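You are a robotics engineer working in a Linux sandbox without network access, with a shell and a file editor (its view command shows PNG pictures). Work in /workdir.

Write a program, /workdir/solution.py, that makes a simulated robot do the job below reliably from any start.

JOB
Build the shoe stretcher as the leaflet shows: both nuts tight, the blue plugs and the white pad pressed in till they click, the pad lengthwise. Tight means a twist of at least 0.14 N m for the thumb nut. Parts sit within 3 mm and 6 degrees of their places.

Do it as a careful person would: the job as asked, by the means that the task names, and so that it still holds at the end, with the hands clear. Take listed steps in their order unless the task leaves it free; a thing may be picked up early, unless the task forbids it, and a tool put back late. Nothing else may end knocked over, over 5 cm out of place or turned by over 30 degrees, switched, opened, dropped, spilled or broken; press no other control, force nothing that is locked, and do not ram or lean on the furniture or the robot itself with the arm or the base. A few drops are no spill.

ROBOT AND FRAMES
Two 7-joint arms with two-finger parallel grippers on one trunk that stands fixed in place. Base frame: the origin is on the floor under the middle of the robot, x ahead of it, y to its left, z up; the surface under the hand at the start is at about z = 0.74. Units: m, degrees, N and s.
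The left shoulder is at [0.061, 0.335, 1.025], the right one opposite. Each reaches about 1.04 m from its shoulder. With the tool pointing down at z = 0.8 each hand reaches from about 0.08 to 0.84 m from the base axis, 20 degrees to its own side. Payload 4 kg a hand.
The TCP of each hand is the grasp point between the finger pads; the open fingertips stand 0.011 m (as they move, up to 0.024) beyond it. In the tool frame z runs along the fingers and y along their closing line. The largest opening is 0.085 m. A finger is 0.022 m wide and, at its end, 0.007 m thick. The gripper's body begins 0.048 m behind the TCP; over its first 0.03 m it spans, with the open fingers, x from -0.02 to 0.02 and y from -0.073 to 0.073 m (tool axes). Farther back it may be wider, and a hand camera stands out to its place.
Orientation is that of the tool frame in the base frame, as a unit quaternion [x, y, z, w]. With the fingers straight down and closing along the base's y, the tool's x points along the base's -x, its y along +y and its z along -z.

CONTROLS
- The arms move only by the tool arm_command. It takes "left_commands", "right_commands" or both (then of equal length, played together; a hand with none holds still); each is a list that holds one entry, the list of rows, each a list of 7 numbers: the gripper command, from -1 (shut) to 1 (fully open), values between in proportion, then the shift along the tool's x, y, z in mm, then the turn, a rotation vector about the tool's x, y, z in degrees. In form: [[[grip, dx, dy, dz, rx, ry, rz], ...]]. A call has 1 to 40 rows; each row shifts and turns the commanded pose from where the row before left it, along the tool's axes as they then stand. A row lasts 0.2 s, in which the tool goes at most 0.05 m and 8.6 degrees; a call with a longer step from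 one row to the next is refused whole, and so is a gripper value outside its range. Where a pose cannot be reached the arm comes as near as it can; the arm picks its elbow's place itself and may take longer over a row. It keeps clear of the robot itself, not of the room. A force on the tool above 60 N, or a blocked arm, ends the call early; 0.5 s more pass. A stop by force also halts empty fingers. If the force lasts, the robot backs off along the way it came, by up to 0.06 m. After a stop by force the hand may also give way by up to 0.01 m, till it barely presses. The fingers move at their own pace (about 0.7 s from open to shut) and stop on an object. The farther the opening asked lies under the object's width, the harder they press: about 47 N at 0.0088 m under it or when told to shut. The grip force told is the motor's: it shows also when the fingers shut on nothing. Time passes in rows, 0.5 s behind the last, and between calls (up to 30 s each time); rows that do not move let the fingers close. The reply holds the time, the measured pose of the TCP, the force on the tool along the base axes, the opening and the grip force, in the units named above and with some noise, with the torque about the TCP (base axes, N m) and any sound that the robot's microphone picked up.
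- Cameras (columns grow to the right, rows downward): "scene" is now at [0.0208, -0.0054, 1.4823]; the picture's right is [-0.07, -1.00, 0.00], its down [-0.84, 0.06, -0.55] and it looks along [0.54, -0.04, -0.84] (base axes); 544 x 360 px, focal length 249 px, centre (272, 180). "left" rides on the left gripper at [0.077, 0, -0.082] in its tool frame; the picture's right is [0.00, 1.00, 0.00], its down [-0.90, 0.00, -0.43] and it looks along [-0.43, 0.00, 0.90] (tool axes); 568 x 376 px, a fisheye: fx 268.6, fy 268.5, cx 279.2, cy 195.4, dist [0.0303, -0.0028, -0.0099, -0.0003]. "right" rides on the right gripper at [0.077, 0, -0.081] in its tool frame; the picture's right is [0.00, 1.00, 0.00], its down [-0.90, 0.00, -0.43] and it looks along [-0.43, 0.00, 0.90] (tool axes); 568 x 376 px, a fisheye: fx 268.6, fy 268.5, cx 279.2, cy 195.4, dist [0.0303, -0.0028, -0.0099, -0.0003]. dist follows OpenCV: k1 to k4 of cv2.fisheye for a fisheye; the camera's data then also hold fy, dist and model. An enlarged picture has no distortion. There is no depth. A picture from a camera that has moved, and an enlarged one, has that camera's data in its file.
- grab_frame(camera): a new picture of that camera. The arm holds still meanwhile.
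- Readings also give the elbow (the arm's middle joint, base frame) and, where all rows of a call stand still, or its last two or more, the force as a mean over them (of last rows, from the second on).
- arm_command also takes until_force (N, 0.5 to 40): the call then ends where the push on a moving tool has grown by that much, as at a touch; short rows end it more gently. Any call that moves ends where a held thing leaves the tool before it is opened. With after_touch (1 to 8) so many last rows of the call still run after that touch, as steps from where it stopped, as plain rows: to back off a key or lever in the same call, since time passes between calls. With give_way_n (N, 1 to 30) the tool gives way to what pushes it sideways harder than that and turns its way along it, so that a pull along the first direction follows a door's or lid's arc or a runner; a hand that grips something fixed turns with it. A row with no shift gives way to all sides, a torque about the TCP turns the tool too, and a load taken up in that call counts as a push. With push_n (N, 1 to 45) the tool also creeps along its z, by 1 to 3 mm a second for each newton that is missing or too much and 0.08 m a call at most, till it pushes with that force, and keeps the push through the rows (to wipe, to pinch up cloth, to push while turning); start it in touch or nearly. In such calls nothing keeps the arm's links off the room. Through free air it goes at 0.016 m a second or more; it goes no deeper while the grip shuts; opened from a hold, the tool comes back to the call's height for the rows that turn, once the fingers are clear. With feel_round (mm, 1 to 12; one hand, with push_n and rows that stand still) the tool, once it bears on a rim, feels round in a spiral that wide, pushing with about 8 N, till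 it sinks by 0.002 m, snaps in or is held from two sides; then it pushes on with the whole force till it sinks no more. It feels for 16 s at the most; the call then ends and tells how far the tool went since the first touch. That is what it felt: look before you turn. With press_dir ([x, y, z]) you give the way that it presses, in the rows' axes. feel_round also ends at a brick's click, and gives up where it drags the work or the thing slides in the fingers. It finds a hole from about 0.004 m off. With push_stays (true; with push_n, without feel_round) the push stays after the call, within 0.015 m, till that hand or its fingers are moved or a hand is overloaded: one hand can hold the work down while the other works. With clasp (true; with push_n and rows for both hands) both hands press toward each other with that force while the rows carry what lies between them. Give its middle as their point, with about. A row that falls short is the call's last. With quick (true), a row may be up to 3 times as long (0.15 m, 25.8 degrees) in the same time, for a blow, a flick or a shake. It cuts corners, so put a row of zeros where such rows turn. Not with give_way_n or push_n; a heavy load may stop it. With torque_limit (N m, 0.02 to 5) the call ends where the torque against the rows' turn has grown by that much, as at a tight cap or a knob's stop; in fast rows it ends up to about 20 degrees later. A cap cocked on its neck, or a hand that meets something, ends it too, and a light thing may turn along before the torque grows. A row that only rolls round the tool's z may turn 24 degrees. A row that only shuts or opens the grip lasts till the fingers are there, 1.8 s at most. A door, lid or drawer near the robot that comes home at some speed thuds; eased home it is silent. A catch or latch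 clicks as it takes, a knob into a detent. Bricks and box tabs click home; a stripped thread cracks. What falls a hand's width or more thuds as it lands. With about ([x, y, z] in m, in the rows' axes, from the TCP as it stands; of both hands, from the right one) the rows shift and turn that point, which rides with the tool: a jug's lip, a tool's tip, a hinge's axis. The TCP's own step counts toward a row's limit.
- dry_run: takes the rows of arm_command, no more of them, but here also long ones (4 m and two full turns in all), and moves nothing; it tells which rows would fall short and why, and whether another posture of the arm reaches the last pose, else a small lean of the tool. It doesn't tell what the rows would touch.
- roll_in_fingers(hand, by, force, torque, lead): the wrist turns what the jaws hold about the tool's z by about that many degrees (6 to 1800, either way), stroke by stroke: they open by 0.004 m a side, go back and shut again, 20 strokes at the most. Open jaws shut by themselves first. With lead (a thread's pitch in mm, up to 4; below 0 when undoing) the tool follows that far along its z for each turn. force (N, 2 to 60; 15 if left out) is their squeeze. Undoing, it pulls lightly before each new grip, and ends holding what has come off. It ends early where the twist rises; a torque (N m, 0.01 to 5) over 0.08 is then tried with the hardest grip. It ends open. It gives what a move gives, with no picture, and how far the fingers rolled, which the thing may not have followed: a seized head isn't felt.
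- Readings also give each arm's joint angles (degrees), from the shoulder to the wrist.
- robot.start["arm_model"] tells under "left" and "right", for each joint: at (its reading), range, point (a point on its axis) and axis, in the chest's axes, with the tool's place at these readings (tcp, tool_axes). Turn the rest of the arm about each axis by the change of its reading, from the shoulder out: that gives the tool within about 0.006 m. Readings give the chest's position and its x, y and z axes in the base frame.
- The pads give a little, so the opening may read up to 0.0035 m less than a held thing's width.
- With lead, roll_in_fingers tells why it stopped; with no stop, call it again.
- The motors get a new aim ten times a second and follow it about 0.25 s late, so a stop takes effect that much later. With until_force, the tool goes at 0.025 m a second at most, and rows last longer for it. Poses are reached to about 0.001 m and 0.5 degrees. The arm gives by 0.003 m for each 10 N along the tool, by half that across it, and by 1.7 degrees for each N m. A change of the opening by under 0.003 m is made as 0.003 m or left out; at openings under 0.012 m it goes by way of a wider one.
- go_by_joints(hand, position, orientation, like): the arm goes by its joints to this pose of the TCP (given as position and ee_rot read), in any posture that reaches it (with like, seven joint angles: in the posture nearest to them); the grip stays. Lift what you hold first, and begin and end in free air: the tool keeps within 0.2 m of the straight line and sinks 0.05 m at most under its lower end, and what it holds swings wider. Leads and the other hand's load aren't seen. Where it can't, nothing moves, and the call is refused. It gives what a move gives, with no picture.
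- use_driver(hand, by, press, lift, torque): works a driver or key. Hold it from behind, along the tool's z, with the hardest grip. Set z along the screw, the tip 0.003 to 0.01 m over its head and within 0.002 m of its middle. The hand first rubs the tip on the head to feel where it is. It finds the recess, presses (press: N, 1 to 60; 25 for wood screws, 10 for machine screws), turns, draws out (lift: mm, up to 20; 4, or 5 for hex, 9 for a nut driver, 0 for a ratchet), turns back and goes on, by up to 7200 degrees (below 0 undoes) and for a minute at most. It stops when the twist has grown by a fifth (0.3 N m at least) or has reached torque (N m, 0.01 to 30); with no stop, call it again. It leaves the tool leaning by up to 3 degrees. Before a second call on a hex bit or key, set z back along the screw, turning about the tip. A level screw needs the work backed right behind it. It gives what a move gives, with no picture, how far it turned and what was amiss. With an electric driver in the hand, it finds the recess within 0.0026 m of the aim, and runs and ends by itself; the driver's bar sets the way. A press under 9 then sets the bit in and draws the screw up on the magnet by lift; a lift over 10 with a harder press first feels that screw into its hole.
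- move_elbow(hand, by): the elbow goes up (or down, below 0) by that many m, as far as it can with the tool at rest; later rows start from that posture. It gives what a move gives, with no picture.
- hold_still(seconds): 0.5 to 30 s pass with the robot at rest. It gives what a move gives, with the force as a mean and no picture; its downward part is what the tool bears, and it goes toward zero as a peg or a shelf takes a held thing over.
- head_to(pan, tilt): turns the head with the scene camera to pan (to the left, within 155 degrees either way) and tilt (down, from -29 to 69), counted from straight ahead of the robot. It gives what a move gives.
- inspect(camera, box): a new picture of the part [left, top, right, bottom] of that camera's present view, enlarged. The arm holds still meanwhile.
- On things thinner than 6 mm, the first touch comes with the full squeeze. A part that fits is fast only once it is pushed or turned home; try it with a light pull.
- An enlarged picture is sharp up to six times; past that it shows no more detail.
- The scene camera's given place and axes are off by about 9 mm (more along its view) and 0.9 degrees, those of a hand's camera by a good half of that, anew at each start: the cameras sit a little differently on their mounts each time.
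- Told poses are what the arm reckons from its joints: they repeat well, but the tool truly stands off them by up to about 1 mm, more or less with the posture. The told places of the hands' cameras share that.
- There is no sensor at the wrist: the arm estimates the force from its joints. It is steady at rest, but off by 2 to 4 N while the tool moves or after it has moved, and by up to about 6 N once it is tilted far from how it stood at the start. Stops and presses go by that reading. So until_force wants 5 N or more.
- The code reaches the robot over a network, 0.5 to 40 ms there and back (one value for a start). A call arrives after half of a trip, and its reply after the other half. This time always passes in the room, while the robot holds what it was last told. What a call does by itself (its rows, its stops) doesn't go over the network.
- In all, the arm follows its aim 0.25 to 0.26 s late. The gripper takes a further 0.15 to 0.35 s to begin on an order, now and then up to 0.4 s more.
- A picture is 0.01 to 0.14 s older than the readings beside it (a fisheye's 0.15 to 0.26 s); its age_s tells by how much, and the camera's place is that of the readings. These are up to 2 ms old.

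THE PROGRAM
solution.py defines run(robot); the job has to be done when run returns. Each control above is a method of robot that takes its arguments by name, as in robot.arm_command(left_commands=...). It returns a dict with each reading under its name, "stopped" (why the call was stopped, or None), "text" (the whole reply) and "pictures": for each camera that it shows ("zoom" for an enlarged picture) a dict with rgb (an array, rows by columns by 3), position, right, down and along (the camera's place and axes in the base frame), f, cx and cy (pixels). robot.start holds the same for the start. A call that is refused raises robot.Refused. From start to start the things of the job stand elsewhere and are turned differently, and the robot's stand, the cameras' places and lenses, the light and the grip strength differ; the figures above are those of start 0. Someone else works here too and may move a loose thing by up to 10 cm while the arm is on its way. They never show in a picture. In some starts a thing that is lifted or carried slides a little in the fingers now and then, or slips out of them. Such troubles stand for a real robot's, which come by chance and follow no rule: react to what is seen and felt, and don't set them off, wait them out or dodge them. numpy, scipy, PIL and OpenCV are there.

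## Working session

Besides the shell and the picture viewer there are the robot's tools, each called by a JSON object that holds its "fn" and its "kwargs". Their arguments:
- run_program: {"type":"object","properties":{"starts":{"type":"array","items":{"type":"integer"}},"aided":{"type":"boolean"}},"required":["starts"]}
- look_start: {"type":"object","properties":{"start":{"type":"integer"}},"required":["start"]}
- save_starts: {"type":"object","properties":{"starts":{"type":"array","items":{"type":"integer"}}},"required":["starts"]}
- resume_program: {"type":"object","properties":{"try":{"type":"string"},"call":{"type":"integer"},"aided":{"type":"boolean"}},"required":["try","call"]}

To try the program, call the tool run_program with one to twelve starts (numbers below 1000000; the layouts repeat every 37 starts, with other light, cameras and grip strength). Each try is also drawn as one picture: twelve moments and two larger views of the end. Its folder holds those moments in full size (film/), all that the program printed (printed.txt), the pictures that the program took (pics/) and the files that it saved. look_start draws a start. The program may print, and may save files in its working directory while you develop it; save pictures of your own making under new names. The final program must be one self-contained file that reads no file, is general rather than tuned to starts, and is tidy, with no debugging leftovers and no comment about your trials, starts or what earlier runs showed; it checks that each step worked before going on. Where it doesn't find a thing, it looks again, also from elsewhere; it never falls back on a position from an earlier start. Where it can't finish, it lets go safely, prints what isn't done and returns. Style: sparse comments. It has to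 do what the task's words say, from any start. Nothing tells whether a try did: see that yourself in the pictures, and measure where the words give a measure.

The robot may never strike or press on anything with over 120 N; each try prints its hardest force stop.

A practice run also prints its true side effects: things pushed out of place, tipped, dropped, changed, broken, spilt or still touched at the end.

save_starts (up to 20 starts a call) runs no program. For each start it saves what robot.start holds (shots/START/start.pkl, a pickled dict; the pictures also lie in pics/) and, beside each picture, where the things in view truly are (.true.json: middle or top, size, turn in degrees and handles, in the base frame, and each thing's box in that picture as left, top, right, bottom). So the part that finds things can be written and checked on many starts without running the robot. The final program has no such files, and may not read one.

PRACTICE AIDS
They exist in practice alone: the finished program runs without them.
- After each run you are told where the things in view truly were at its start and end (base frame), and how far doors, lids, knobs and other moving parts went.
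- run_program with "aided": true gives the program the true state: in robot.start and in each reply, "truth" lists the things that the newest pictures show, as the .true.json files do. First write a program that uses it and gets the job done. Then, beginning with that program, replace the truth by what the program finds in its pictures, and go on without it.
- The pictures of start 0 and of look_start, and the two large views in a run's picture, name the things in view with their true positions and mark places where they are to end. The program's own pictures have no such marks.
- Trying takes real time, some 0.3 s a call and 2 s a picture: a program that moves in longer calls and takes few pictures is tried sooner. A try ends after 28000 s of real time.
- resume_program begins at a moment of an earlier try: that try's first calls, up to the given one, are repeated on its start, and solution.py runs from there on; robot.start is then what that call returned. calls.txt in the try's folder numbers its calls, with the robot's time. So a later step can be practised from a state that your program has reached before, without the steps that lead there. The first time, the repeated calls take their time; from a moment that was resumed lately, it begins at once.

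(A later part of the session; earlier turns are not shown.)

```bash
cd /workdir && sed -n 1,700p solution.py
```

```text
"""Builds the shoe stretcher.

The hand cameras find the parts by fitting their outlines. The bar is put where both hands reach it, and the other
parts are fitted in the leaflet's order, each one checked by sight, touch or sound before the next.
"""
import collections
import contextlib
import functools
import itertools

import cv2
import numpy as np
from scipy import ndimage
from scipy.spatial import ConvexHull, cKDTree
from scipy.spatial.transform import Rotation

# Lengths are in mm, angles in degrees; poses are 4 x 4 matrices.
TABLE = 740.0
HANDS = ("left", "right")
X, Y, Z = np.eye(3)


class Trouble(Exception):
    """A step went wrong and may be tried again; `lost` is a thing that has to be looked for first."""

    def __init__(self, text, lost=None):
        super().__init__(text)
        self.lost = lost


def unit(v):
    v = np.asarray(v, float)
    return v / np.maximum(np.linalg.norm(v, axis=-1, keepdims=True), 1e-12)


def shift(x=0.0, y=0.0, z=0.0):
    T = np.eye(4)
    T[:3, 3] = x, y, z
    return T


def turn(axis, degrees=1.0):
    T = np.eye(4)
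    T[:3, :3] = cv2.Rodrigues(np.radians(np.asarray(axis, float) * degrees))[0]
    return T


def frame(origin, y, z):
    T = shift(*origin)
    T[:3, :3] = np.column_stack([np.cross(y, z), y, z])
    return T


def inv(T):
    return np.linalg.inv(T)


def apply(T, points):
    return np.asarray(points, float) @ T[:3, :3].T + T[:3, 3]


def rotvec(T):
    return Rotation.from_matrix(T[:3, :3]).as_rotvec(degrees=True)


def gap(A, B):
    return np.linalg.norm(A[:3, 3] - B[:3, 3]), np.linalg.norm(rotvec(inv(A) @ B))


def angle(a, b):
    return np.degrees(np.arccos(np.clip(unit(a) @ unit(b), -1, 1)))


def swing(a, b):
    return turn(unit(np.cross(a, b)), angle(a, b))


def heading(v):
    return np.degrees(np.arctan2(v[1], v[0]))


def wrap(degrees):
    return (degrees + 180) % 360 - 180


def pointing_down(position, yaw):
    return shift(*position) @ turn(Z, yaw) @ turn(X, 180)


# ---------------------------------------------------------------- arms

UPPER_ARM, FOREARM, WRIST = 420.8, 314.3, 309.5
LIMITS = np.array([175.0, 126.0, 175.0, 145.0, 120.0, 117.0, 175.0])  # Joint 5 goes farther, but the wrist flips on the way.
SIDE = {"left": 1, "right": -1}
JOINT_SIGNS = {"left": np.array([-1, 1, 1, 1, 1, 1, 1]), "right": np.array([1, 1, -1, 1, -1, 1, -1])}
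SWIVELS = np.arange(-100.0, 101.0, 5.0)


def shoulder(hand):
    return np.array([60.0, 330.0 * SIDE[hand], 1024.8])


def zyz(R, sign):
    return np.degrees(np.stack([np.arctan2(sign * R[:, 1, 2], sign * R[:, 0, 2]),
                                sign * np.arccos(np.clip(R[:, 2, 2], -1, 1)),
                                np.arctan2(sign * R[:, 2, 1], -sign * R[:, 2, 0])], 1))


def postures(hand, T):
    """Joint angles that give tool pose T, for each elbow swivel, with a cost (inf where unusable)."""
    S = shoulder(hand)
    span = T[:3, 3] - WRIST * T[:3, 2] - S
    d = np.linalg.norm(span)
    n = len(SWIVELS)
    if not 265 < d < 724 or span[0] < 100:
        return np.zeros((n, 7)), np.full(n, np.inf)
    u = span / d
    up = unit(Z - u * u[2])
    out = np.outer(np.cos(np.radians(SWIVELS)), up) + np.outer(np.sin(np.radians(SWIVELS)), np.cross(up, u) * SIDE[hand])
    along = (d * d + UPPER_ARM ** 2 - FOREARM ** 2) / (2 * d)
    elbow = u * along + out * np.sqrt(UPPER_ARM ** 2 - along ** 2)
    upper, fore = elbow / UPPER_ARM, (span - elbow) / FOREARM
    hinge = unit(np.cross(upper, fore))
    bend = np.degrees(np.arccos((upper * fore).sum(1)))
    R3 = np.stack([np.cross(hinge, upper), hinge, upper], 2)
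    R4 = np.stack([np.cross(hinge, fore), hinge, fore], 2)
    wrist = zyz(R4.transpose(0, 2, 1) @ (T[:3, :3] * [-1, -1, 1]), 1)
    q = np.column_stack([zyz(R3, 1), bend, wrist]) * JOINT_SIGNS[hand]
    room = LIMITS - np.abs(q)
    elbow += S
    cost = ((SWIVELS - 10) / 50) ** 2 + (np.clip(1 - room / 30, 0, None) ** 2).sum(1) * 3 + (max(d - 680, 0) / 35) ** 2
    # An upper arm that leans back past the vertical may come out with the shoulder flipped.
    forward = angle(u, Z) - np.degrees(np.arccos(along / UPPER_ARM))
    cost += (np.clip(1 - q[:, 5] / 25, 0, None) ** 2 + max(1 - forward / 25, 0) ** 2 * 2) * 4
    bad = (forward < 4) | (room.min(1) < 6) | (elbow[:, 2] < TABLE + 230) | (elbow[:, 1] * SIDE[hand] > 700)
    bad |= (elbow[:, 1] * SIDE[hand] < 170) & (elbow[:, 0] < 220)
    return q, np.where(bad, np.inf, cost)


def strain(hand, T):
    return postures(hand, T)[1].min()


def best_posture(hand, T):
    q, cost = postures(hand, T)
    return q[cost.argmin()]


def outer_elbow(T):
    """The y out to which the right arm may swing its elbow at this tool pose."""
    q = postures("right", T)[0]
    swivel = min(20 + 48 * T[1, 2] + 0.2 * max(q[len(q) // 2, 6], 0), 70)
    return shoulder("right")[1] + UPPER_ARM * np.sin(np.radians(q[np.searchsorted(SWIVELS, swivel), :2])).prod()


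# ---------------------------------------------------------------- pictures

CAMERA_AXES = frame([0, 0, 0], unit([-0.9028, 0, -0.43]), unit([-0.43, 0, 0.9028]))

# Weights on log RGB; each tone falls from the inside of an edge to its outside.
TONES = {"dark": (-0.33, -0.34, -0.33), "warm": (1.0, 0.0, -1.0), "blue": (-1.0, -0.4, 1.4), "red": (1.0, -1.0, 0.0),
         "pale": (1.6, 0.0, -1.2), "light": (0.33, 0.34, 0.33)}


class View:
    def __init__(self, picture, camera, tool, width):
        self.rgb = np.asarray(picture["rgb"])
        self.f, self.centre = picture["f"], np.array([picture["cx"], picture["cy"]]) - 0.5
        self.camera, self.tool, self.width = camera, tool, width
        self.log = np.log(self.rgb.astype(np.float32) + 12)

    @property
    def eye(self):
        return self.camera[:3, 3]

    def project(self, points):
        c = (points - self.eye) @ self.camera[:3, :3]
        return c[..., :2] / np.maximum(c[..., 2:], 1.0) * self.f + self.centre

    def on_plane(self, pixels, z):
        ray = (np.asarray(pixels, float) - self.centre) / self.f @ self.camera[:3, :2].T + self.camera[:3, 2]
        return self.eye + ray * (z - self.eye[2]) / np.minimum(ray[..., 2:], -1e-3)

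    def scale(self, point):
        return self.f / max((point - self.eye) @ self.camera[:3, 2], 20.0)

    def holds(self, pixels, margin=3):
        return ((pixels > margin) & (pixels < np.array(self.rgb.shape[1::-1]) - 1 - margin)).all(-1)

    @functools.lru_cache(maxsize=20)
    def tone(self, name, blur):
        return cv2.GaussianBlur(self.log if name == "edge" else self.log @ np.float32(TONES[name]), (0, 0), max(blur, 0.8))

    def fall(self, name, pixels, normals, blur):
        """How far the tone drops across each pixel along its normal; for "edge", how much the colour changes."""
        step = normals * max(1.3 * blur, 1.5)
        flat = [(pixels + s).reshape(-1, pixels.shape[-2], 2).astype(np.float32) for s in (-step, step)]
        image = self.tone(name, round(blur * 2) / 2)
        inner, outer = (cv2.remap(image, f, None, cv2.INTER_LINEAR, borderMode=cv2.BORDER_REPLICATE) for f in flat)
        fall = np.linalg.norm(inner - outer, axis=-1) * 0.7 - 0.02 if name == "edge" else inner - outer
        return fall.reshape(pixels.shape[:-1])


def in_picture(view, T, edges):
    """Pixels and outward normals of edge samples (rows of point, tangent, outward) under pose T."""
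    points = apply(T, edges[:, 0])
    pixels = view.project(points)
    normals = unit(view.project(points + 0.1 * edges[:, 1] @ T[:3, :3].T) - pixels)[:, ::-1] * [1, -1]
    outward = view.project(points + 0.1 * edges[:, 2] @ T[:3, :3].T) - pixels
    return points, pixels, normals * np.sign((normals * outward).sum(1))[:, None]


def sweep(outline, views, T, offsets, blur_mm):
    """Score the outline at pose T moved by each offset."""
    total, count = np.zeros(len(offsets)), 0
    for view in views:
        for tone, edges in outline(view, T):
            if len(edges):
                points, _, normals = in_picture(view, T, edges)
                pixels = view.project(points + offsets[:, None])
                fall = view.fall(tone, pixels, normals, blur_mm * view.scale(points.mean(0)))
                total += (np.tanh(fall / 0.35) * view.holds(pixels)).sum(1)
                count += len(edges)
    return total / max(count, 1)


def nudged(T, step, pivot):
    return shift(*(pivot + step[:3])) @ turn(step[3:]) @ shift(*-pivot) @ T


def edge_errors(outline, views, T, pivot, reach):
    """For each visible edge sample: its distance to the edge in the picture, its contrast and its Jacobian."""
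    rows = [np.zeros((0, 9))]
    for view in views:
        for tone, edges in outline(view, T):
            points, pixels, normals = in_picture(view, T, edges)
            keep = view.holds(pixels)
            if not keep.any():
                continue
            points, pixels, normals = points[keep], pixels[keep], normals[keep]
            scale = view.scale(points.mean(0))
            span = max(reach * scale, 2.5)
            steps = np.linspace(-span, span, 61)
            fall = view.fall(tone, pixels[:, None] + normals[:, None] * steps[:, None], normals[:, None], max(1.0, span / 20))
            best = (fall * (1 - 0.4 * (steps / span) ** 2)).argmax(1)
            contrast = fall[np.arange(len(best)), best] * (best % 60 > 0)
            moves = np.concatenate([np.broadcast_to(np.eye(3), (len(points), 3, 3)),
                                    np.radians(np.cross(np.eye(3), (points - pivot)[:, None]))], 1)
            slope = ((view.project(points[:, None] + 0.01 * moves) - pixels[:, None]) * normals[:, None]).sum(2) * 100
            rows.append(np.column_stack([steps[best] / scale, contrast, np.full(len(best), scale), slope / scale]))
    rows = np.concatenate(rows)
    return rows[:, 0], rows[:, 1], rows[:, 2], rows[:, 3:]


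def refine(outline, views, T, slack, reaches=(4, 2, 1, 0.7), pivot=None):
    """Pull an outline onto the pictures' edges. Returns the pose and the share of the outline that is confirmed."""
    start, total = T, np.zeros(6)
    pivot = T[:3, 3] if pivot is None else pivot
    stiffness = np.diag(1 / np.square(slack, dtype=float))
    share, tolerance = 0.0, max(0.5, np.linalg.norm(views[0].eye - pivot) / 300 * (len(views) > 1))
    for reach in reaches:
        error, contrast, scale, slope = edge_errors(outline, views, T, pivot + total[:3], reach)
        if len(error) < 10:
            return T, 0.0
        trust = np.clip(contrast / 0.2, 0, 1) ** 2 * min(1.0, 40 / len(error)) / 0.15 ** 2
        step = np.zeros(6)
        for width in np.geomspace(reach, reach / 5, 6):
            weight = trust / (1 + ((error - slope @ step) / np.maximum(width, 0.6 / scale)) ** 2) ** 2
            step = np.linalg.solve(slope.T * weight @ slope + stiffness, slope.T @ (weight * error) - stiffness @ total)
        total += step
        T = nudged(start, total, pivot)
        share = np.mean((np.abs(error - slope @ step) < np.maximum(tolerance, 1.3 / scale)) & (contrast > 0.06))
    return T, share


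def grid(*axes):
    return np.array(list(itertools.product(*axes)), float)


def line_edge(a, b, outward, count):
    a, b = np.array(a, float), np.array(b, float)
    return np.array([[a + (b - a) * t, unit(b - a), outward] for t in np.linspace(0, 1, count)])


# ---------------------------------------------------------------- the gripper

OPEN = 85.2
FINGER_BOXES = 12

# Edges of a fingertip: x across, y outward from the pad's face, z from the tip.
FINGER_EDGES = np.concatenate([line_edge(*edge, 12) for edge in (
    ((-6, 0.19, 0.34), (6, 0.19, 0.34), (0, -1, 1)),
    ((-10.93, 0.19, -6), (-10.93, 0.19, -35), (-1, -1, 0)),
    ((10.09, 1.5, -1.65), (10.09, 6, -1.65), (1, 0, 1)),
    ((11.13, 6.79, -5), (11.13, 6.79, -10), (1, 1, 0)),
    ((11.13, 6.79, -14), (11.13, 6.79, -35), (-1, -1, 0)),
    ((-11.18, 0.5, -37.1), (-11.18, 2.8, -37.1), (-1, 0, -1)),
    ((10.92, 2, -37.1), (10.92, 6, -37.1), (0, 0, 1)),
    ((7.16, 13.76, -25), (7.16, 13.76, -34), (1, 1, 0)))])


def fingertip(width):
    """How far the fingertips stand beyond the TCP at this opening."""
    return np.sqrt(57.49 ** 2 - (width / 2 - 5.7) ** 2) - 33.0


def finger_outline(view, T):
    edges = FINGER_EDGES.copy()
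    edges[:, 0] += [0, view.width / 2, fingertip(view.width)]
    return [("dark", np.concatenate([edges, edges * [1, -1, 1]]))]


def gripper_boxes(width):
    """The hand as boxes in the tool frame, each a low and a high corner: the two pads, the rest of the fingers, the body."""
    y, z = width / 2, fingertip(width)
    fingers = [((-11, y, z - 37), (11, y + 7, z)),
               ((-7.5, y + 7, z - 19), (7.5, y + 11, z - 12)),
               ((-7.5, y + 7, z - 42), (7.5, y + 14, z - 19)),
               ((-17, y + 1, z - 58), (17, y + 20, z - 42)),
               ((-12, y + 14, z - 66), (12, y + 36, z - 46)),
               ((-20, min(y, 22), -95), (20, max(y + 32, 60), z - 58))]
    boxes = [box for low, high in fingers
             for box in ((low, high), ((low[0], -high[1], low[2]), (high[0], -low[1], high[2])))]
    return np.array(boxes + [((-20, -40, -100), (20, 40, -48)), ((-38, -42, -150), (38, 42, -78)), ((30, -20, -125), (102, 20, -72)),
                             ((-47, -47, -330), (47, 47, -140)), ((0, -48, -180), (80, 48, -135))], float)


# ---------------------------------------------------------------- shapes

def ray_span(planes, eye, points):
    """Where the rays from eye (0) to points (1) enter and leave a convex body."""
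    rate = (points - eye) @ planes[:, :3].T
    with np.errstate(divide="ignore", invalid="ignore"):
        t = -(planes[:, :3] @ eye + planes[:, 3]) / rate
    return np.where(rate < 0, t, 0).max(1), np.where(rate >= 0, t, np.inf).min(1)


def behind_boxes(boxes, eye, points):
    t = (boxes[:, :, None] - eye) / (points - eye + 1e-9)
    enter, leave = t.min(1).max(2), t.max(1).min(2)
    return ((enter < leave) & (enter < 1) & (leave > 0)).any(0)


class Solid:
    """A convex body. With a tone, its silhouette is looked for in pictures."""

    def __init__(self, points, tone=None):
        hull = ConvexHull(points)
        self.tone, self.corners, self.faces = tone, hull.points[hull.vertices], hull.points[hull.simplices]
        self.planes = np.unique(hull.equations.round(4), axis=0)
        folds = [(i, j, np.delete(hull.simplices[i], k)) for i, row in enumerate(hull.neighbors) for k, j in enumerate(row)
                 if i < j and not np.allclose(hull.equations[i], hull.equations[j], atol=1e-4)]
        self.sides = np.array([hull.equations[[i, j]] for i, j, _ in folds])
        self.ends = np.array([hull.points[ends] for _, _, ends in folds])

    def rim(self, eye, spacing):
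        facing = self.sides @ np.append(eye, 1) > 0
        on_rim = facing[:, 0] != facing[:, 1]
        ends, outward = self.ends[on_rim], unit(self.sides[on_rim, :, :3].sum(1))
        run = ends[:, 1] - ends[:, 0]
        across = np.cross(run, unit(ends[:, 0] - eye))
        seen = np.append(0, np.cumsum(np.linalg.norm(across, axis=1) + 1e-6))
< truncated lines 363-427 >
...:
        """What can be seen from eye, in the shape's frame, as (tone, samples); `plain` edges suit any background."""
        edge_on = self.small and abs(unit(eye)[2]) < 0.6
        found = [(solid.tone or "pale", solid.rim(eye, self.spacing), solid) for solid in self.solids if solid.tone or plain or edge_on]
        found += [(tone, edges, None) for tone, edges, facing in self.marks if unit(eye - edges[0, 0]) @ facing > 0.25]
        groups = {}
        for tone, edges, owner in found:
            for solid in self.solids:
                if solid is not owner and len(self.solids) > 1:
                    enter, leave = ray_span(solid.planes, eye, edges[:, 0] + 0.7 * edges[:, 2])
                    edges = edges[(enter > leave) | ((enter > 0.995) & (owner is None))]
            groups.setdefault("edge" if plain else tone, []).append(edges)
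        return [(tone, np.concatenate(edges)) for tone, edges in groups.items()]


ROUND = tuple(range(0, 360, 30))
STUD_X, STUD_Y, STUD_TOP, THREAD, DECK = 65.0, 24.0, 62.0, 11.0, 4.0
SOCKETS = {1: ((66.0, 6.0), (104.0, -2.0)), -1: ((64.0, -3.0), (108.0, 3.0))}


def make_bar():
    tops = [(x, y * side, z) for x, y, z in ((STUD_X, STUD_Y, STUD_TOP), (105, 24, 17), (-75, 14, 28)) for side in (1, -1)]
    pins = [lathe([(DECK, 3), (z - 1.5, 3), (z, 2)], T=shift(x, y), sides=10) for x, y, z in tops]
    forks = [block((x - 4, x + 4), (-7.5, 7.5), (DECK, 24)) for x in (-129, 93)]
    deck = [block((-135, 51), (-20, 20), (0, DECK)), block((51, 135), (-34, 34), (0, DECK))]
    return Shape("stretcher bar", "any white", deck + pins + forks,
                 [path_mark("pale", [(51.2, -21), (51.2, -33.8), (134.8, -33.8), (134.8, 33.8), (51.2, 33.8), (51.2, 21)], 3.8, 3),
                  path_mark("pale", [(50, 19.8), (-134.8, 19.8)], 3.8, 5), path_mark("pale", [(-134.8, -19.8), (50, -19.8)], 3.8, 5),
                  path_mark("pale", [(-134.8, 19.8), (-134.8, -19.8)], 3.8, 2), *(round_mark("edge", top, 2, 14) for top in tops)])


def make_spindle():
    T = turn(Y, 90)
    solids = [lathe([(-175.5, 8), (-169.5, 11), (-125.5, 11), (-119.5, 8)], "red", T),
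              lathe([(-107.5, 7), (-102.5, 7)], "warm", T), lathe([(-119.5, 4), (140.5, 4)], None, T, 10),
              lathe([(140.5, 6.4), (144, 6.4), (175.5, 2.7)], "warm", T)]
    shape = Shape("stretcher spindle", "red", solids, rests=[(0.026, 0, -1)], spacing=2, anchor=(-147.5, 0, 0))
    shape.rests.insert(0, shift(147.5, 0, 20))
    return shape


def make_toe(name, side):
    outline = [(0, 0), (0, 30), (40, 36.8), (72, 39), (98, 37), (123, 32), (143, 24), (156, 12), (160, 0)]
    levels = [(0, 0.985, 0.935), (5, 1, 1), (19, 0.99, 1), (28, 0.953, 0.955), (34, 0.89, 0.85)]
    marks = [round_mark("dark", [0, 0, 34], 3.4, 30), *(round_mark("dark", [x, 0, 0], 3.4, 12, -1) for x in (0, 40))]
    for x, y in SOCKETS[side]:
        marks += [round_mark("dark", [x, y, 34], 6.5), round_mark("dark", [x, y, 34], 2.9, 12)]
    return Shape(name, "wood", [loft([(x, y * side) for x, y in outline], levels, "warm", shift(-14, -16 * side))], marks,
                 rests=[-Z, -Y * side, Z, *grid((0.073, -0.069), [side], (0, 0.23))], spacing=5)


def make_heel():
    outline = [(x, y * side) for x, y in ((29, 27), (-9.5, 28), (-23.5, 22), (-29, 12)) for side in (1, -1)]
    levels = [(z, s, s) for z, s in ((0, 0.95), (5, 1), (30, 1), (40, 0.93), (46, 0.8))]
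    marks = [round_mark("dark", [0, y, z], 3.6, 24, facing) for y in (14, -14) for z, facing in ((46, 1), (0, -1))]
    return Shape("heel block", "wood", [loft(outline, levels, "warm", shift(-2.5))], marks,
                 rests=[-Z, X, -X, (0.026, 1, 0), (0.026, -1, 0), Z])


def make_spacer():
    marks = [round_mark(tone, [0, 0, z], r, count, facing) for z, facing in ((8, 1), (0, -1))
             for tone, r, count in (("pale", 8, 36), ("dark", 3.5, 18))]
    return Shape("spacer ring", "any speck", [lathe([(0, 8), (8, 8)], sides=24)], marks, [-Z, X], spacing=1.5, spins=ROUND)


def make_nut():
    marks = [round_mark("pale", [0, 0, 12], 10.75, 36), round_mark("dark", [0, 0, 12], 3.3, 24),
             round_mark("pale", [0, 0, 4], 10.75, 36, -1), round_mark("dark", [0, 0, 0], 3.3, 24, -1)]
    return Shape("thumb nut", "any speck", [lathe([(4, 10.75), (12, 10.75)], sides=24), lathe([(0, 7), (4, 7)])], marks,
                 [-Z, X, Z], spacing=1.5, spins=ROUND)


def make_pad():
    quarter = ((17, 0), (16.3, 4.2), (14, 7.4), (11.3, 8.9), (7.8, 9.5))
    outline = [(x * sx, y * sy) for x, y in quarter for sx in (1, -1) for sy in (1, -1)]
    levels = [(z, s, s) for z, s in ((0, 1), (8, 1), (12, 0.87), (14.5, 0.6))]
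    return Shape("instep pad", "any speck", [loft(outline, levels, "pale"), lathe(STEM, "pale")],
                 rests=[Z, Y, (0, 9, -8.1)], spacing=1.5, spins=(0, 180))


STEM = [(-9, 1.4), (-7, 2.5), (0, 2.5)]
BAR, SPINDLE, HEEL, SPACER, NUT, PAD = make_bar(), make_spindle(), make_heel(), make_spacer(), make_nut(), make_pad()
TOES = LEFT_TOE, RIGHT_TOE = make_toe("left toe half", 1), make_toe("right toe half", -1)
PLATE = Shape("link plate", "black stain", [block((-10.9, 10.9), (-34.9, 34.9), (0, 4.8), "edge")],
              [round_mark("edge", [0, y, 4.8], 3.4, 12) for y in (STUD_Y, -STUD_Y)], spacing=2.5, spins=(0, 180))
PLUG = Shape("pressure plug", "blue", [lathe([(0, 8), (8, 8), (11.3, 6.2), (13, 3)], "blue"), lathe(STEM, "blue")],
             rests=[X, (9, 0, -6.6), Z], spacing=1.2, spins=ROUND)
RACK = Shape("rack", "wood", [block((-88, 88), (-19.5, 19.5), (0, 22), "warm")], spacing=6, spins=(0, 180))
CRADLE = Shape("cradle", "wood", [block((-16, 16), y, (0, 10), "warm") for y in ((-15, -9), (9, 15))], spacing=2, spins=(0, 180))
REST = Shape("spindle rest", "wood", [block((x - 8, x + 8), (-18, 18), (0, 21)) for x in (-93, 111)] + [block((-93, 111), (-7, 7), (0, 4))])
LEAFLET = Shape("leaflet", "any", [Solid([(x, y, z) for x, z in ((0, 0), (96, 265), (193, 0)) for y in (-210, 210)])],
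                [("pale", np.concatenate([line_edge((0, -205, 0), (0, 205, 0), -X, 40)]
                                         + [line_edge((2, y, 5), (33, y, 90), Y * y / 210, 12) for y in (-210, 210)]), unit([-1, 0, 1]))])


class Thing:
    """`seat` is its pose in the bar's frame once it is part of the stretcher; it is `fast` once snapped in or screwed down."""

    def __init__(self, shape, pose):
        self.shape, self.pose = shape, pose
        self.seat, self.fast = None, False

    @property
    def centre(self):
        return apply(self.pose, self.shape.centre)

    @property
    def cloud(self):
        return apply(self.pose, self.shape.cloud)

    @property
    def corners(self):
        return apply(self.pose, self.shape.corners)

    @property
    def height(self):
        """How far it lies above the table; the spindle's rest does not count."""
        return 0.0 if self.shape is SPINDLE else max(self.corners[:, 2].min() - TABLE, 0)

    def hides(self, eye, points):
        if not (np.linalg.norm(np.cross(unit(points - eye), self.centre - eye), axis=1) < self.shape.radius).any():
            return False
        back = inv(self.pose)
        spans = [ray_span(solid.planes, apply(back, eye), apply(back, points)) for solid in self.shape.solids]
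        return np.any([(enter < leave) & (enter < 1) for enter, leave in spans], 0)


def outline_of(shape, screens=(), plain=False):
    """The outline of a shape as far as the fingers and the things in `screens` leave it visible."""
    def outline(view, T):
        back, boxes = inv(view.tool), gripper_boxes(view.width)[:FINGER_BOXES + 2]
        groups = []
        for tone, edges in shape.edges(apply(inv(T), view.eye), plain):
            points = apply(T, edges[:, 0] + edges[:, 2])
            hidden = behind_boxes(boxes, apply(back, view.eye), apply(back, points))
            for thing in screens:
                hidden |= thing.hides(view.eye, points)
            groups.append((tone, edges[~hidden]))
        return groups
    return outline


# ---------------------------------------------------------------- what lies where

KIT = {SPINDLE: 1, BAR: 1, RACK: 1, LEFT_TOE: 1, RIGHT_TOE: 1, HEEL: 1, PLATE: 1, CRADLE: 1, PAD: 1, NUT: 2, SPACER: 2, PLUG: 3}
FIXTURES = (RACK, CRADLE, REST, LEAFLET)
LYING, PROPPED = (15, 15, 0.1, 0.02, 0.02, 15), (15, 15, 5, 5, 5, 15)
NEARBY = grid(range(-7, 8), range(-7, 8), [0]) * 1.5
CERTAIN = 0.92


@functools.lru_cache(maxsize=8)
def colour_masks(view):
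    """Sunlight washes the colours out; things then show only as "white", or as a "speck" or "stain" on their surroundings."""
    warm, blue, red, light = (view.tone(name, 1) for name in ("warm", "blue", "red", "light"))
    cool = warm < np.percentile(warm, 45)
    warm, blue, red, light = (tone - np.median(tone[cool]) for tone in (warm, blue, red, light))
    window = min(int(30 * view.scale(view.on_plane(view.centre, TABLE))), 100) * 2 + 1
    local = view.tone("edge", 1) - np.log(cv2.medianBlur(np.ascontiguousarray(view.rgb, np.uint8), window) + np.float32(12))
    return {"table": (abs(warm) < 0.1) & (abs(red) < 0.08), "any": warm > 0.11, "wood": warm > 0.4, "red": red > 0.6,
            "black": (warm > 0.08) & (light < -0.25) & (red < 0.55), "blue": blue > 0.3,
            "white": light > np.percentile(light, 99) - 0.04, "speck": (local @ TONES["warm"] > 0.08) | (local @ TONES["light"] > 0.1),
            "stain": local @ TONES["dark"] > 0.25}


def cover(view, bodies, margin=1):
    """The pixels covered by convex bodies, each given by its corners."""
    mask = np.zeros(view.rgb.shape[:2], np.uint8)
    for corners in bodies:
        if ((corners - view.eye) @ view.camera[:3, 2]).max() > 0:
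            cv2.fillConvexPoly(mask, cv2.convexHull(view.project(corners).round().astype(np.int32)), 1)
    return cv2.dilate(mask, np.ones((2 * margin + 1,) * 2)) > 0


def silhouette(shape, T, view):
    """The pixels that a shape's main solids cover, and their area were the picture boundless."""
    bodies = [apply(T, solid.corners) for solid in shape.solids[:2]]
    return cover(view, bodies, 0), sum(ConvexHull(view.project(corners)).volume for corners in bodies)


def blobs(mask):
    count, labels = cv2.connectedComponents(cv2.morphologyEx(mask.astype(np.uint8), cv2.MORPH_OPEN, np.ones((3, 3))))
    sizes = np.bincount(labels.ravel())
    return [np.argwhere(labels == k)[:, ::-1] for k in range(1, count) if sizes[k] > 40]


def in_sight(shape, T, view, screens=()):
    """The part of a shape's outline that this view can show."""
    shown = sum(view.holds(view.project(apply(T, edges[:, 0]))).sum() for _, edges in outline_of(shape, screens)(view, T))
    return shown / max(sum(len(edges) for _, edges in shape.edges(apply(inv(T), view.eye))), 1)


def outline_of_work(parts, screens=()):
    """The joint outline of fitted parts, in the bar's frame."""
    def outline(view, T):
        posed = [Thing(part.shape, T @ part.seat) for part in parts]
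        return [(tone, edges @ part.seat[:3, :3].T + np.outer(X, part.seat[:3, 3])) for part, thing in zip(parts, posed)
                for tone, edges in outline_of(part.shape, [*screens, *(set(posed) - {thing})], part.shape.small)(view, thing.pose)]
    return outline


def turned(T, centre, axis, angles):
    return [nudged(T, np.append([0, 0, 0], axis * degrees), centre) for degrees in angles]


def best_fit(outline, views, poses, offsets, blur, slack, tries=3, pivot=None):
    """Sweep each pose over the offsets, then refine the most promising."""
    scores = np.array([sweep(outline, views, T, offsets, blur) for T in poses])
    starts = [shift(*offsets[scores[k].argmax()]) @ poses[k] for k in np.argsort(-scores.max(1))[:tries]]
    reaches = 2.5 * blur, 1.5 * blur, blur, 0.7, 0.5
    return max((refine(outline, views, T, slack, reaches, pivot) for T in starts), key=lambda fit: fit[1])


def lay(outline, shape, rest, views, spots):
    """The best fit of a shape that lies on the table in this way, with its anchor over one of the spots."""
    lever = np.linalg.norm(shape.corners - shape.anchor, axis=1).max()
    blur = np.clip(lever / 12, 1.5, 4)
    middle = spots.mean(0)
    offsets = np.unique(((spots - middle) / blur).round(), axis=0) * blur
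    span = 360 / len(shape.spins) if abs(rest[2, 2]) > 0.9 else 360
    poses = [shift(*middle[:2], TABLE) @ turn(Z, yaw) @ rest for yaw in np.arange(0, span, np.degrees(2 * blur / lever))]
    return best_fit(outline, views, poses, offsets[np.argsort(np.linalg.norm(offsets, axis=1))[:500]], blur, LYING)


def settle(outline, shape, T, view, views, height=0.0):
    """Fit a thing seen at this height flat on the table, or on top of something, or tilted, where that is clearly better."""
    anchor = apply(T, shape.anchor)
    ray = (view.eye - anchor) / (view.eye - anchor)[2]
    views = [other for other in views if other is view or in_sight(shape, T, other) > 0.5]
    low, high = (shift(*ray * (z - height)) @ T for z in (0, 56))
    raised = best_fit(outline, views, [high], np.outer(np.arange(-56, 0, 2), ray), 2, (15, 15, 5, 0.02, 0.02, 15))
    fits = [(*refine(outline, views, low, LYING), 0), (*raised, 0.15 if raised[0][2, 3] > low[2, 3] + 3 else 1)]
    if fits[0][1] < 0.8 and shape.radius * view.scale(anchor) > (60 if shape.small else 0):
        along = unit(T[:3, np.ptp(shape.corners, axis=0).argmax()] * [1, 1, 0] + 0.01 * X)
        for U, (axis, tilts) in itertools.product((T, raised[0]), ((along, (-35, -14, 14, 35)), (np.cross(Z, along), (-7, 7)))):
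            pivot = apply(U, shape.anchor)
            fits += [(*refine(outline, views, start, PROPPED, (6, 4, 3, 2, 1, 0.7), pivot), 0.2) for start in turned(U, pivot, axis, tilts)]
    return max(((U, share - doubt) for U, share, doubt in fits if apply(U, shape.corners)[:, 2].min() > TABLE - 3 or not doubt),
               key=lambda fit: fit[1])


class World:
    def __init__(self):
        self.things, self.last_seen = [], []
        self.table = None

    def all(self, shape):
        return [thing for thing in self.things if thing.shape is shape]

    def others(self, *left_out):
        return [thing for thing in self.things if thing not in left_out]

    def missing(self):
        return [shape for shape, count in KIT.items() if len(self.all(shape)) < count]

    def loose(self, shape):
        return [thing for thing in self.all(shape) if thing.seat is None]

    @property
    def work(self):
        """The bar and the parts fitted to it."""
        return [thing for thing in self.things if thing.seat is not None]

    def on_seat(self, seat):
        return next((thing for thing in self.things if thing.seat is seat), None)

    def forget(self, thing):
        self.last_seen.append(np.append(thing.centre[:2], TABLE))
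        if thing in self.things and thing.seat is None:
            self.things.remove(thing)

    def put_work(self, T):
        for thing in self.work:
            thing.pose = T @ thing.seat
```

```bash
cd /workdir && head -60 /tmp/mock/7/out.txt; sed -n 1,120p dev/mock.py
```

```text
survey; missing ['stretcher spindle'] [True, True]
   travel left [0.0, 0.0, 0.0, 0.0, 0.0, 0.0] [-26.  28. -19.  89.  10.  64.   5.] [-26.  28. -19.  89.  10.  64.   5.]
   travel right [0.0, 0.0, -0.0, 0.0, 0.0, 0.0] [-26.  28. -19.  89.  10.  64.   5.] [-26.  28. -19.  89.  10.  64.   5.]
  as thought 0.91
confirm stretcher bar [14, 15, 16] [-0.3, 0.2, -0.2, 0.0, 0.0, 0.1] 0.91
  as thought 1.0
confirm left toe half [13, 14] [0.0, -0.1, -0.1, 0.0, -0.0, -0.0] 1.0
  as thought 1.0
confirm right toe half [13, 16] [-0.0, -0.0, -0.1, 0.0, -0.0, -0.1] 1.0
  as thought 1.0
confirm heel block [15] [-0.0, -0.1, 0.0, 0.0, 0.0, -0.1] 1.0
  as thought 1.0
confirm link plate [9, 10, 12] [0.1, 0.0, 0.1, 0.0, 0.0, -0.3] 1.0
  as thought 1.0
confirm instep pad [13, 14, 15, 16] [0.3, 1.0, 0.1, 0.0, 0.0, -1.1] 1.0
  as thought 0.92
confirm thumb nut [11] [0.1, 0.1, -0.0, -0.0, -0.0, 0.0] 0.92
  as thought 0.91
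confirm thumb nut [10, 11, 12] [-0.0, 0.0, 0.0, -0.0, -0.0, 0.0] 0.91
  as thought 0.8
confirm spacer ring [9] [0.2, 0.1, -0.0, 0.0, 0.0, -0.0] 0.8
  as thought 1.0
confirm pressure plug [13, 16] [-0.0, 0.0, 0.1, -0.0, -0.0, 0.3] 1.0
  as thought 1.0
confirm pressure plug [13, 14, 15, 16] [-0.0, -0.0, -0.0, -0.0, 0.0, 0.0] 1.0
  as thought 1.0
confirm pressure plug [13, 16] [-0.1, 0.0, -0.0, -0.0, 0.0, -1.7] 1.0
  as thought 0.93
confirm spacer ring [9] [-0.7, -0.1, 0.0, -0.0, 0.0, 4.2] 0.93
searched; missing ['stretcher spindle']
== checkpoint survey call 38 66s
site [540. 175.] -90.00000000000001
   travel left [0.0, -0.0, -0.0, 0.0, 0.0, 0.0] [-26.  28. -19.  89.  10.  64.   5.] [-26.  28. -19.  89.  10.  64.   5.]
   travel right [-0.0, -0.0, 0.0, -0.0, -0.0, -0.0] [  3.  45. -14.  78.  11.  59.  97.] [  3.  45. -14.  78.  11.  59.  97.]
  as thought 0.81
confirm stretcher bar [17] [0.1, -0.3, -0.0, -0.0, -0.0, -0.3] 0.81
pick right stretcher bar [ 583.7  -168.7   771.08] lean 0.0 carry 14 [0.0, -0.0, 0.0, -0.0, -0.0, -0.0] None
  grasp 52.5 54 30.0
   travel right [0.0, 0.0, -0.0, -0.0, -0.0, -0.0] [ 38.  60. -11.  54.  11.  67.  42.] [ 38.  60. -11.  54.  11.  67.  42.]
hold stretcher bar 18 kept [-0.5, -0.4, -0.0, 0.0, -0.1, 0.2] 0.66 slid [1.9, -0.1, -0.1, 0.2, -1.4, 0.3] 0.62
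  as thought 0.84
confirm stretcher bar [19] [-0.1, 0.4, 0.6, -0.0, -0.0, -0.0] 0.84
== checkpoint 0 call 52 69s
!! TROUBLE 1 the stretcher spindle was not found 52
   travel right [-0.0, 0.0, -0.0, 0.0, -0.0, -0.0] [-26.  28. -19.  89.  10.  64.   5.] [-26.  28. -19.  89.  10.  64.   5.]
find_work 21 [-0.7, -0.1, 0.1, -0.0, 0.0, 0.2] 0.89
  as thought 1.0
confirm left toe half [24, 25] [-0.0, 0.0, 0.0, 0.0, 0.0, -0.0] 1.0
  as thought 1.0
confirm right toe half [24, 27] [-0.0, -0.1, -0.0, -0.0, 0.0, -0.0] 1.0
  as thought 1.0
confirm heel block [25, 26] [0.1, -0.0, -0.1, 0.0, -0.0, -0.6] 1.0
  as thought 1.0
confirm link plate [20, 21] [0.0, -0.1, -0.0, 0.0, 0.0, 0.3] 1.0
  as thought 1.0
confirm instep pad [24, 25] [0.2, -0.1, -0.0, 0.0, -0.0, 0.4] 1.0
  as thought 0.92
confirm thumb nut [21, 22] [0.0, -0.1, 0.0, 0.0, -0.0, -0.0] 0.92
  as thought 0.91
confirm thumb nut [21, 22, 23] [0.1, -0.1, -0.1, -0.0, 0.0, -0.0] 0.91
"""Offline stand-in for the robot: kinematics, flat-shaded pictures, sticky grasps.  usage: mock.py SEED..."""
import sys,os,time,traceback,pickle
sys.path.insert(0,'/workdir'); os.chdir('/workdir'); from tr import things as true_things
SRC=open(os.environ.get('SOL','/workdir/solution.py')).read()
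exec(compile(SRC,'/workdir/solution.py','exec'))
COL={BAR:(190,185,180),SPINDLE:(200,50,40),RACK:(170,120,70),REST:(170,120,70),CRADLE:(170,120,70),LEFT_TOE:(215,165,105),RIGHT_TOE:(215,165,105),HEEL:(215,165,105),
     PLATE:(50,48,45),PAD:(235,225,205),NUT:(160,120,20),SPACER:(175,170,165),PLUG:(30,70,150),LEAFLET:(225,215,190)}
def layout(seed):
    rng=np.random.default_rng(seed); th=[]
    def put(shape,x,y,yaw,z=0):
        T=turn(Z,yaw)@shape.rests[rng.integers(len(shape.rests)) if os.environ.get('TUMBLE') and shape is not SPINDLE else 0]; c=apply(T,shape.centre); return Thing(shape,shift(x-c[0],y-c[1],TABLE+z)@T)
    def free(t,m): return not th or cKDTree(np.concatenate([o.cloud[:,:2] for o in th])).query(t.cloud[::5,:2])[0].min()>m
    def scatter(shape,xr,yr,yaw,m=14):
        for _ in range(500):
            t=put(shape,rng.uniform(*xr),rng.uniform(*yr),rng.uniform(*yaw))
            if free(t,m) and t.corners[:,0].min()>near+25 and min(np.linalg.norm((t.centre-shoulder(h))[:2]) for h in HANDS)<870: th.append(t); return
        raise RuntimeError(shape.name)
    near=rng.choice([220,220,270,320])
    th.append(put(LEAFLET,rng.uniform(880,1020)+near-220,rng.uniform(-150,200),rng.uniform(-15,15)))
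    s=put(SPINDLE,396+near,rng.choice([-50,0,50,100,150]),-90); th+=[s,Thing(REST,s.pose@shift(0,0,-20))]
    y0=s.centre[1]; th.append(put(RACK,near+405,y0-470,0)); th.append(put(CRADLE,near+465,y0+240,90))
    scatter(BAR,(335,620) if rng.random()<.85 else (700,800),(-170,130),(0,360))
    for t in (LEFT_TOE,RIGHT_TOE): scatter(t,(490,820),(-370,-120),(-130,-50))
    scatter(HEEL,(440,890),(-140,560),(0,360)); scatter(PLATE,(560,870),(140,460),(-35,35))
    for t in (NUT,NUT,SPACER,SPACER): scatter(t,(340,920),(-60,650),(0,360))
    for t in (PAD,PLUG,PLUG,PLUG): scatter(t,(300,900),(-620,0),(0,360),8)
    return th,near
class Mock:
    class Refused(Exception): pass
    def __init__(s,seed):
        s.things,s.near=layout(seed); s.rng=np.random.default_rng(seed+1); s.n=0; s.rows=0; s.pics=0; s.notes=[]
        s.T={'left':pointing_down([446,113,1076],180),'right':pointing_down([553,-364,990],180)}; s.w={h:OPEN for h in HANDS}; s.held={h:None for h in HANDS}
        s.mount=shift(77,0,-82)@CAMERA_AXES; s.q={'left':np.r_[[0]*6,144.],'right':np.r_[[0]*6,-153.]}
        s.start=s.reply(); s.start['pictures']={h:dict(s.cam(h),rgb=np.zeros((376,568,3),np.uint8),f=268.6,cx=279.2,cy=195.4) for h in HANDS}
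        s.drop=float(os.environ.get('DROP',0))
    def cam(s,h):
        C=s.T[h]@s.mount; return dict(position=C[:3,3]/1000,right=C[:3,0],down=C[:3,1],along=C[:3,2])
    def reply(s,stopped=None,text=''):
        r=dict(stopped=stopped,text=text,clock=s.rows*.2); r['fingers rolled']=2
        for h in HANDS:
            r.update({h+'_position':s.T[h][:3,3]/1000,h+'_ee_rot':Rotation.from_matrix(s.T[h][:3,:3]).as_quat(),h+'_width':s.w[h]/1000,h+'_joint angles':s.q[h],h+'_force':[0,0,0],h+'_torque':[0,0,0],h+'_grip_force':30.0*bool(s.held[h])})
        return r
    def note(s,m):
        if m not in s.notes: s.notes.append(m)
    def let_go(s,h):
        t,_=s.held[h]; s.held[h]=None
        if any(v and v[0] is t for v in s.held.values()): return
        bar=[o for o in s.things if o.shape is BAR][0]
        for st in STEPS:
            G=bar.pose@st.seat
            if st.shape is t.shape and np.linalg.norm((G-t.pose)[:2,3])<2 and t.pose[2,2]>.99: t.pose[:3,3]=G[:3,3]; t.seat=st.seat; return
        rest=min(t.shape.rests[-1 if t.shape is SPINDLE else 0:],key=lambda r:angle(r[2,:3],t.pose[2,:3]))
        t.pose=nudged(t.pose,np.append([0,0,0],rotvec(swing(t.pose[:3,:3]@rest[2,:3],Z))),t.centre); t.pose[2,3]=TABLE+rest[2,3]
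        tree=cKDTree(np.concatenate([o.cloud[:,:2] for o in s.things if o is not t])); P=t.pose
        for k in range(300):
            if tree.query(t.cloud[::3,:2])[0].min()>3: break
            t.pose=shift(*s.rng.normal(0,3+k/2,2))@P
    def grip(s,h,w):
        if s.held[h]:
            if w>s.w[h]: s.let_go(h); s.w[h]=w
            return
        if w<s.w[h]:
            for t in s.things:
                if np.linalg.norm(t.centre-s.T[h][:3,3])>t.shape.radius+60 or t.shape in FIXTURES: continue
                p=apply(inv(s.T[h]),t.cloud if t.shape is not SPINDLE else apply(t.pose,grid(range(-100,140,3),(-4,4),[0]))); tip=fingertip(max(s.w[h]-14,w)); p=p[(abs(p[:,0])<11)&(p[:,2]<tip)&(p[:,2]>tip-37)&(abs(p[:,1])<s.w[h]/2+1)]
                if len(p) and np.ptp(p[:,1])>w:
                    s.w[h]=np.ptp(p[:,1]); s.held[h]=(t,shift(0,-(p[:,1].max()+p[:,1].min())/2)@inv(s.T[h])@t.pose)
                    H=s.held[h][1]; a=H[1,:3].copy()
                    if len(t.shape.spins)>2 and abs(a[2])<.5: a[2]=0
                    else: a=np.where(abs(a)==abs(a).max(),a,0)
                    s.held[h]=(t,nudged(H,np.append([0,0,0],rotvec(swing(H[:3,:3]@a,Y))),np.array([0,0,tip-6]))); return
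        s.w[h]=min(w,OPEN) if w<84.9 else OPEN
    def arm_command(s,left_commands=None,right_commands=None,**o):
        s.n+=1; h='left' if left_commands else 'right'; rows=(left_commands or right_commands)[0]
        assert 0<len(rows)<=40
        for r in rows:
            s.rows+=1
            assert np.linalg.norm(r[1:4])<=50 and np.linalg.norm(r[4:])<=(8.6 if np.linalg.norm(r[1:6])>1e-6 else 24),r
            s.grip(h,42.5*(r[0]+1)); T=s.T[h]@shift(*r[1:4])@turn(r[4:])
            if strain(h,T)==np.inf and s.n>4: s.note(f'unreachable {h} call {s.n}')
            else: s.q[h]=best_posture(h,T)
            s.T[h]=T
            if s.held[h]: s.held[h][0].pose=T@s.held[h][1]
            for t in s.things:
                if not any(v and v[0] is t for v in s.held.values()) and np.linalg.norm(t.centre-T[:3,3])<t.shape.radius+250 and t.shape not in (PLUG,PAD) and box_gaps(shift(0,0,2.5)@T,s.w[h],t.cloud).min()<=0: s.note(f'hit {t.shape.name} call {s.n}')
            if s.held[h] and np.linalg.norm(r[1:4])>5 and s.rng.random()<s.drop:
                s.note(f'dropped {s.held[h][0].shape.name}'); s.let_go(h); s.w[h]=42.5*(r[0]+1); return s.reply('the held thing left the tool')
        return s.reply(text='heard: snap' if o.get('push_n',0)>10 or o.get('until_force',0)>20 else '')
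    def roll_in_fingers(s,hand,**o):
        s.n+=1
        if s.held[hand]: s.T[hand]=shift(0,0,-9)@s.T[hand]; s.let_go(hand)
        s.w[hand]=30; return s.reply('the twist rose')
    def hold_still(s,**o): return s.reply()
    def go_by_joints(s,hand,position,orientation,like=None):
        s.T[hand]=shift(*np.array(position)*1000); s.T[hand][:3,:3]=Rotation.from_quat(orientation).as_matrix(); s.q[hand]=best_posture(hand,s.T[hand]); return s.reply()
    def inspect(s,camera,box):
        s.pics+=1
        a=np.tan((np.array(box).reshape(2,2)-[279.2,195.4])/268.6); f=568/(a[1]-a[0]).max(); c=284-f*a.mean(0)
        pic=dict(s.cam(camera),f=f,cx=c[0],cy=c[1],rgb=np.zeros((568,568,3),np.uint8)); v=View(pic,s.T[camera]@s.mount,s.T[camera],0); im=pic['rgb']; im[:]=(200,180,150)
        def fill(P,col):
            if ((P-v.eye)@v.camera[:3,2]).max()>5: cv2.fillConvexPoly(im,cv2.convexHull((np.clip(v.project(P),-3e4,3e4)*16).round().astype(np.int32)),col,cv2.LINE_8,4)
        g=v.on_plane(np.stack(np.meshgrid(np.arange(568),np.arange(568)),-1),TABLE); im[(g[...,0]>s.near)&(abs(g[...,1])<700)]=(100,120,138)
        items=[]
        for t in s.things:
            for k,so in enumerate(t.shape.solids):
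                col=COL[t.shape] if t.shape is not SPINDLE else (COL[SPINDLE],COL[NUT],(120,115,110),COL[NUT])[k]
                items.append((t.corners[:,2].min()+1e-3*k,apply(t.pose,so.corners),col))
            for tone,e,facing in t.shape.marks:
                if tone=='edge' and t.shape is PLATE: tone='dark'
                if tone=='edge': items.append((apply(t.pose,e[:,0])[0,2]-12,apply(t.pose,e[:,0]),(255,255,255)))
                if tone=='dark' and (v.eye-t.centre)@(t.pose[:3,:3]@facing)>0: items.append((t.corners[:,2].min()+.1,apply(t.pose,e[:,0]),(90,60,35) if len(e)==20 else (35,22,12)))
        for _,P,col in sorted(items,key=lambda i:i[0]): fill(P,col)
        for b in gripper_boxes(s.w[camera])[:10]: fill(apply(s.T[camera],grid(*b.T)),(30,28,26))
        pic['rgb']=np.clip(cv2.GaussianBlur(im,(0,0),.8)+s.rng.normal(0,1.5,(568,568,1)),0,255).astype(np.uint8)
        if os.environ.get('PICS'): cv2.imwrite(f'{s.pics:03d}.png',pic['rgb'][...,::-1])
        return dict(pictures=dict(zoom=pic))
Hand.find_mount=lambda self:True
if __name__=='__main__':
    for seed in map(int,sys.argv[1:]):
        d=f'/tmp/mock/{seed}'; os.system(f'rm -rf {d}; mkdir -p {d}'); os.chdir(d); m=Mock(seed); t=time.time(); _CALLS[0]=_N[0]=0
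```

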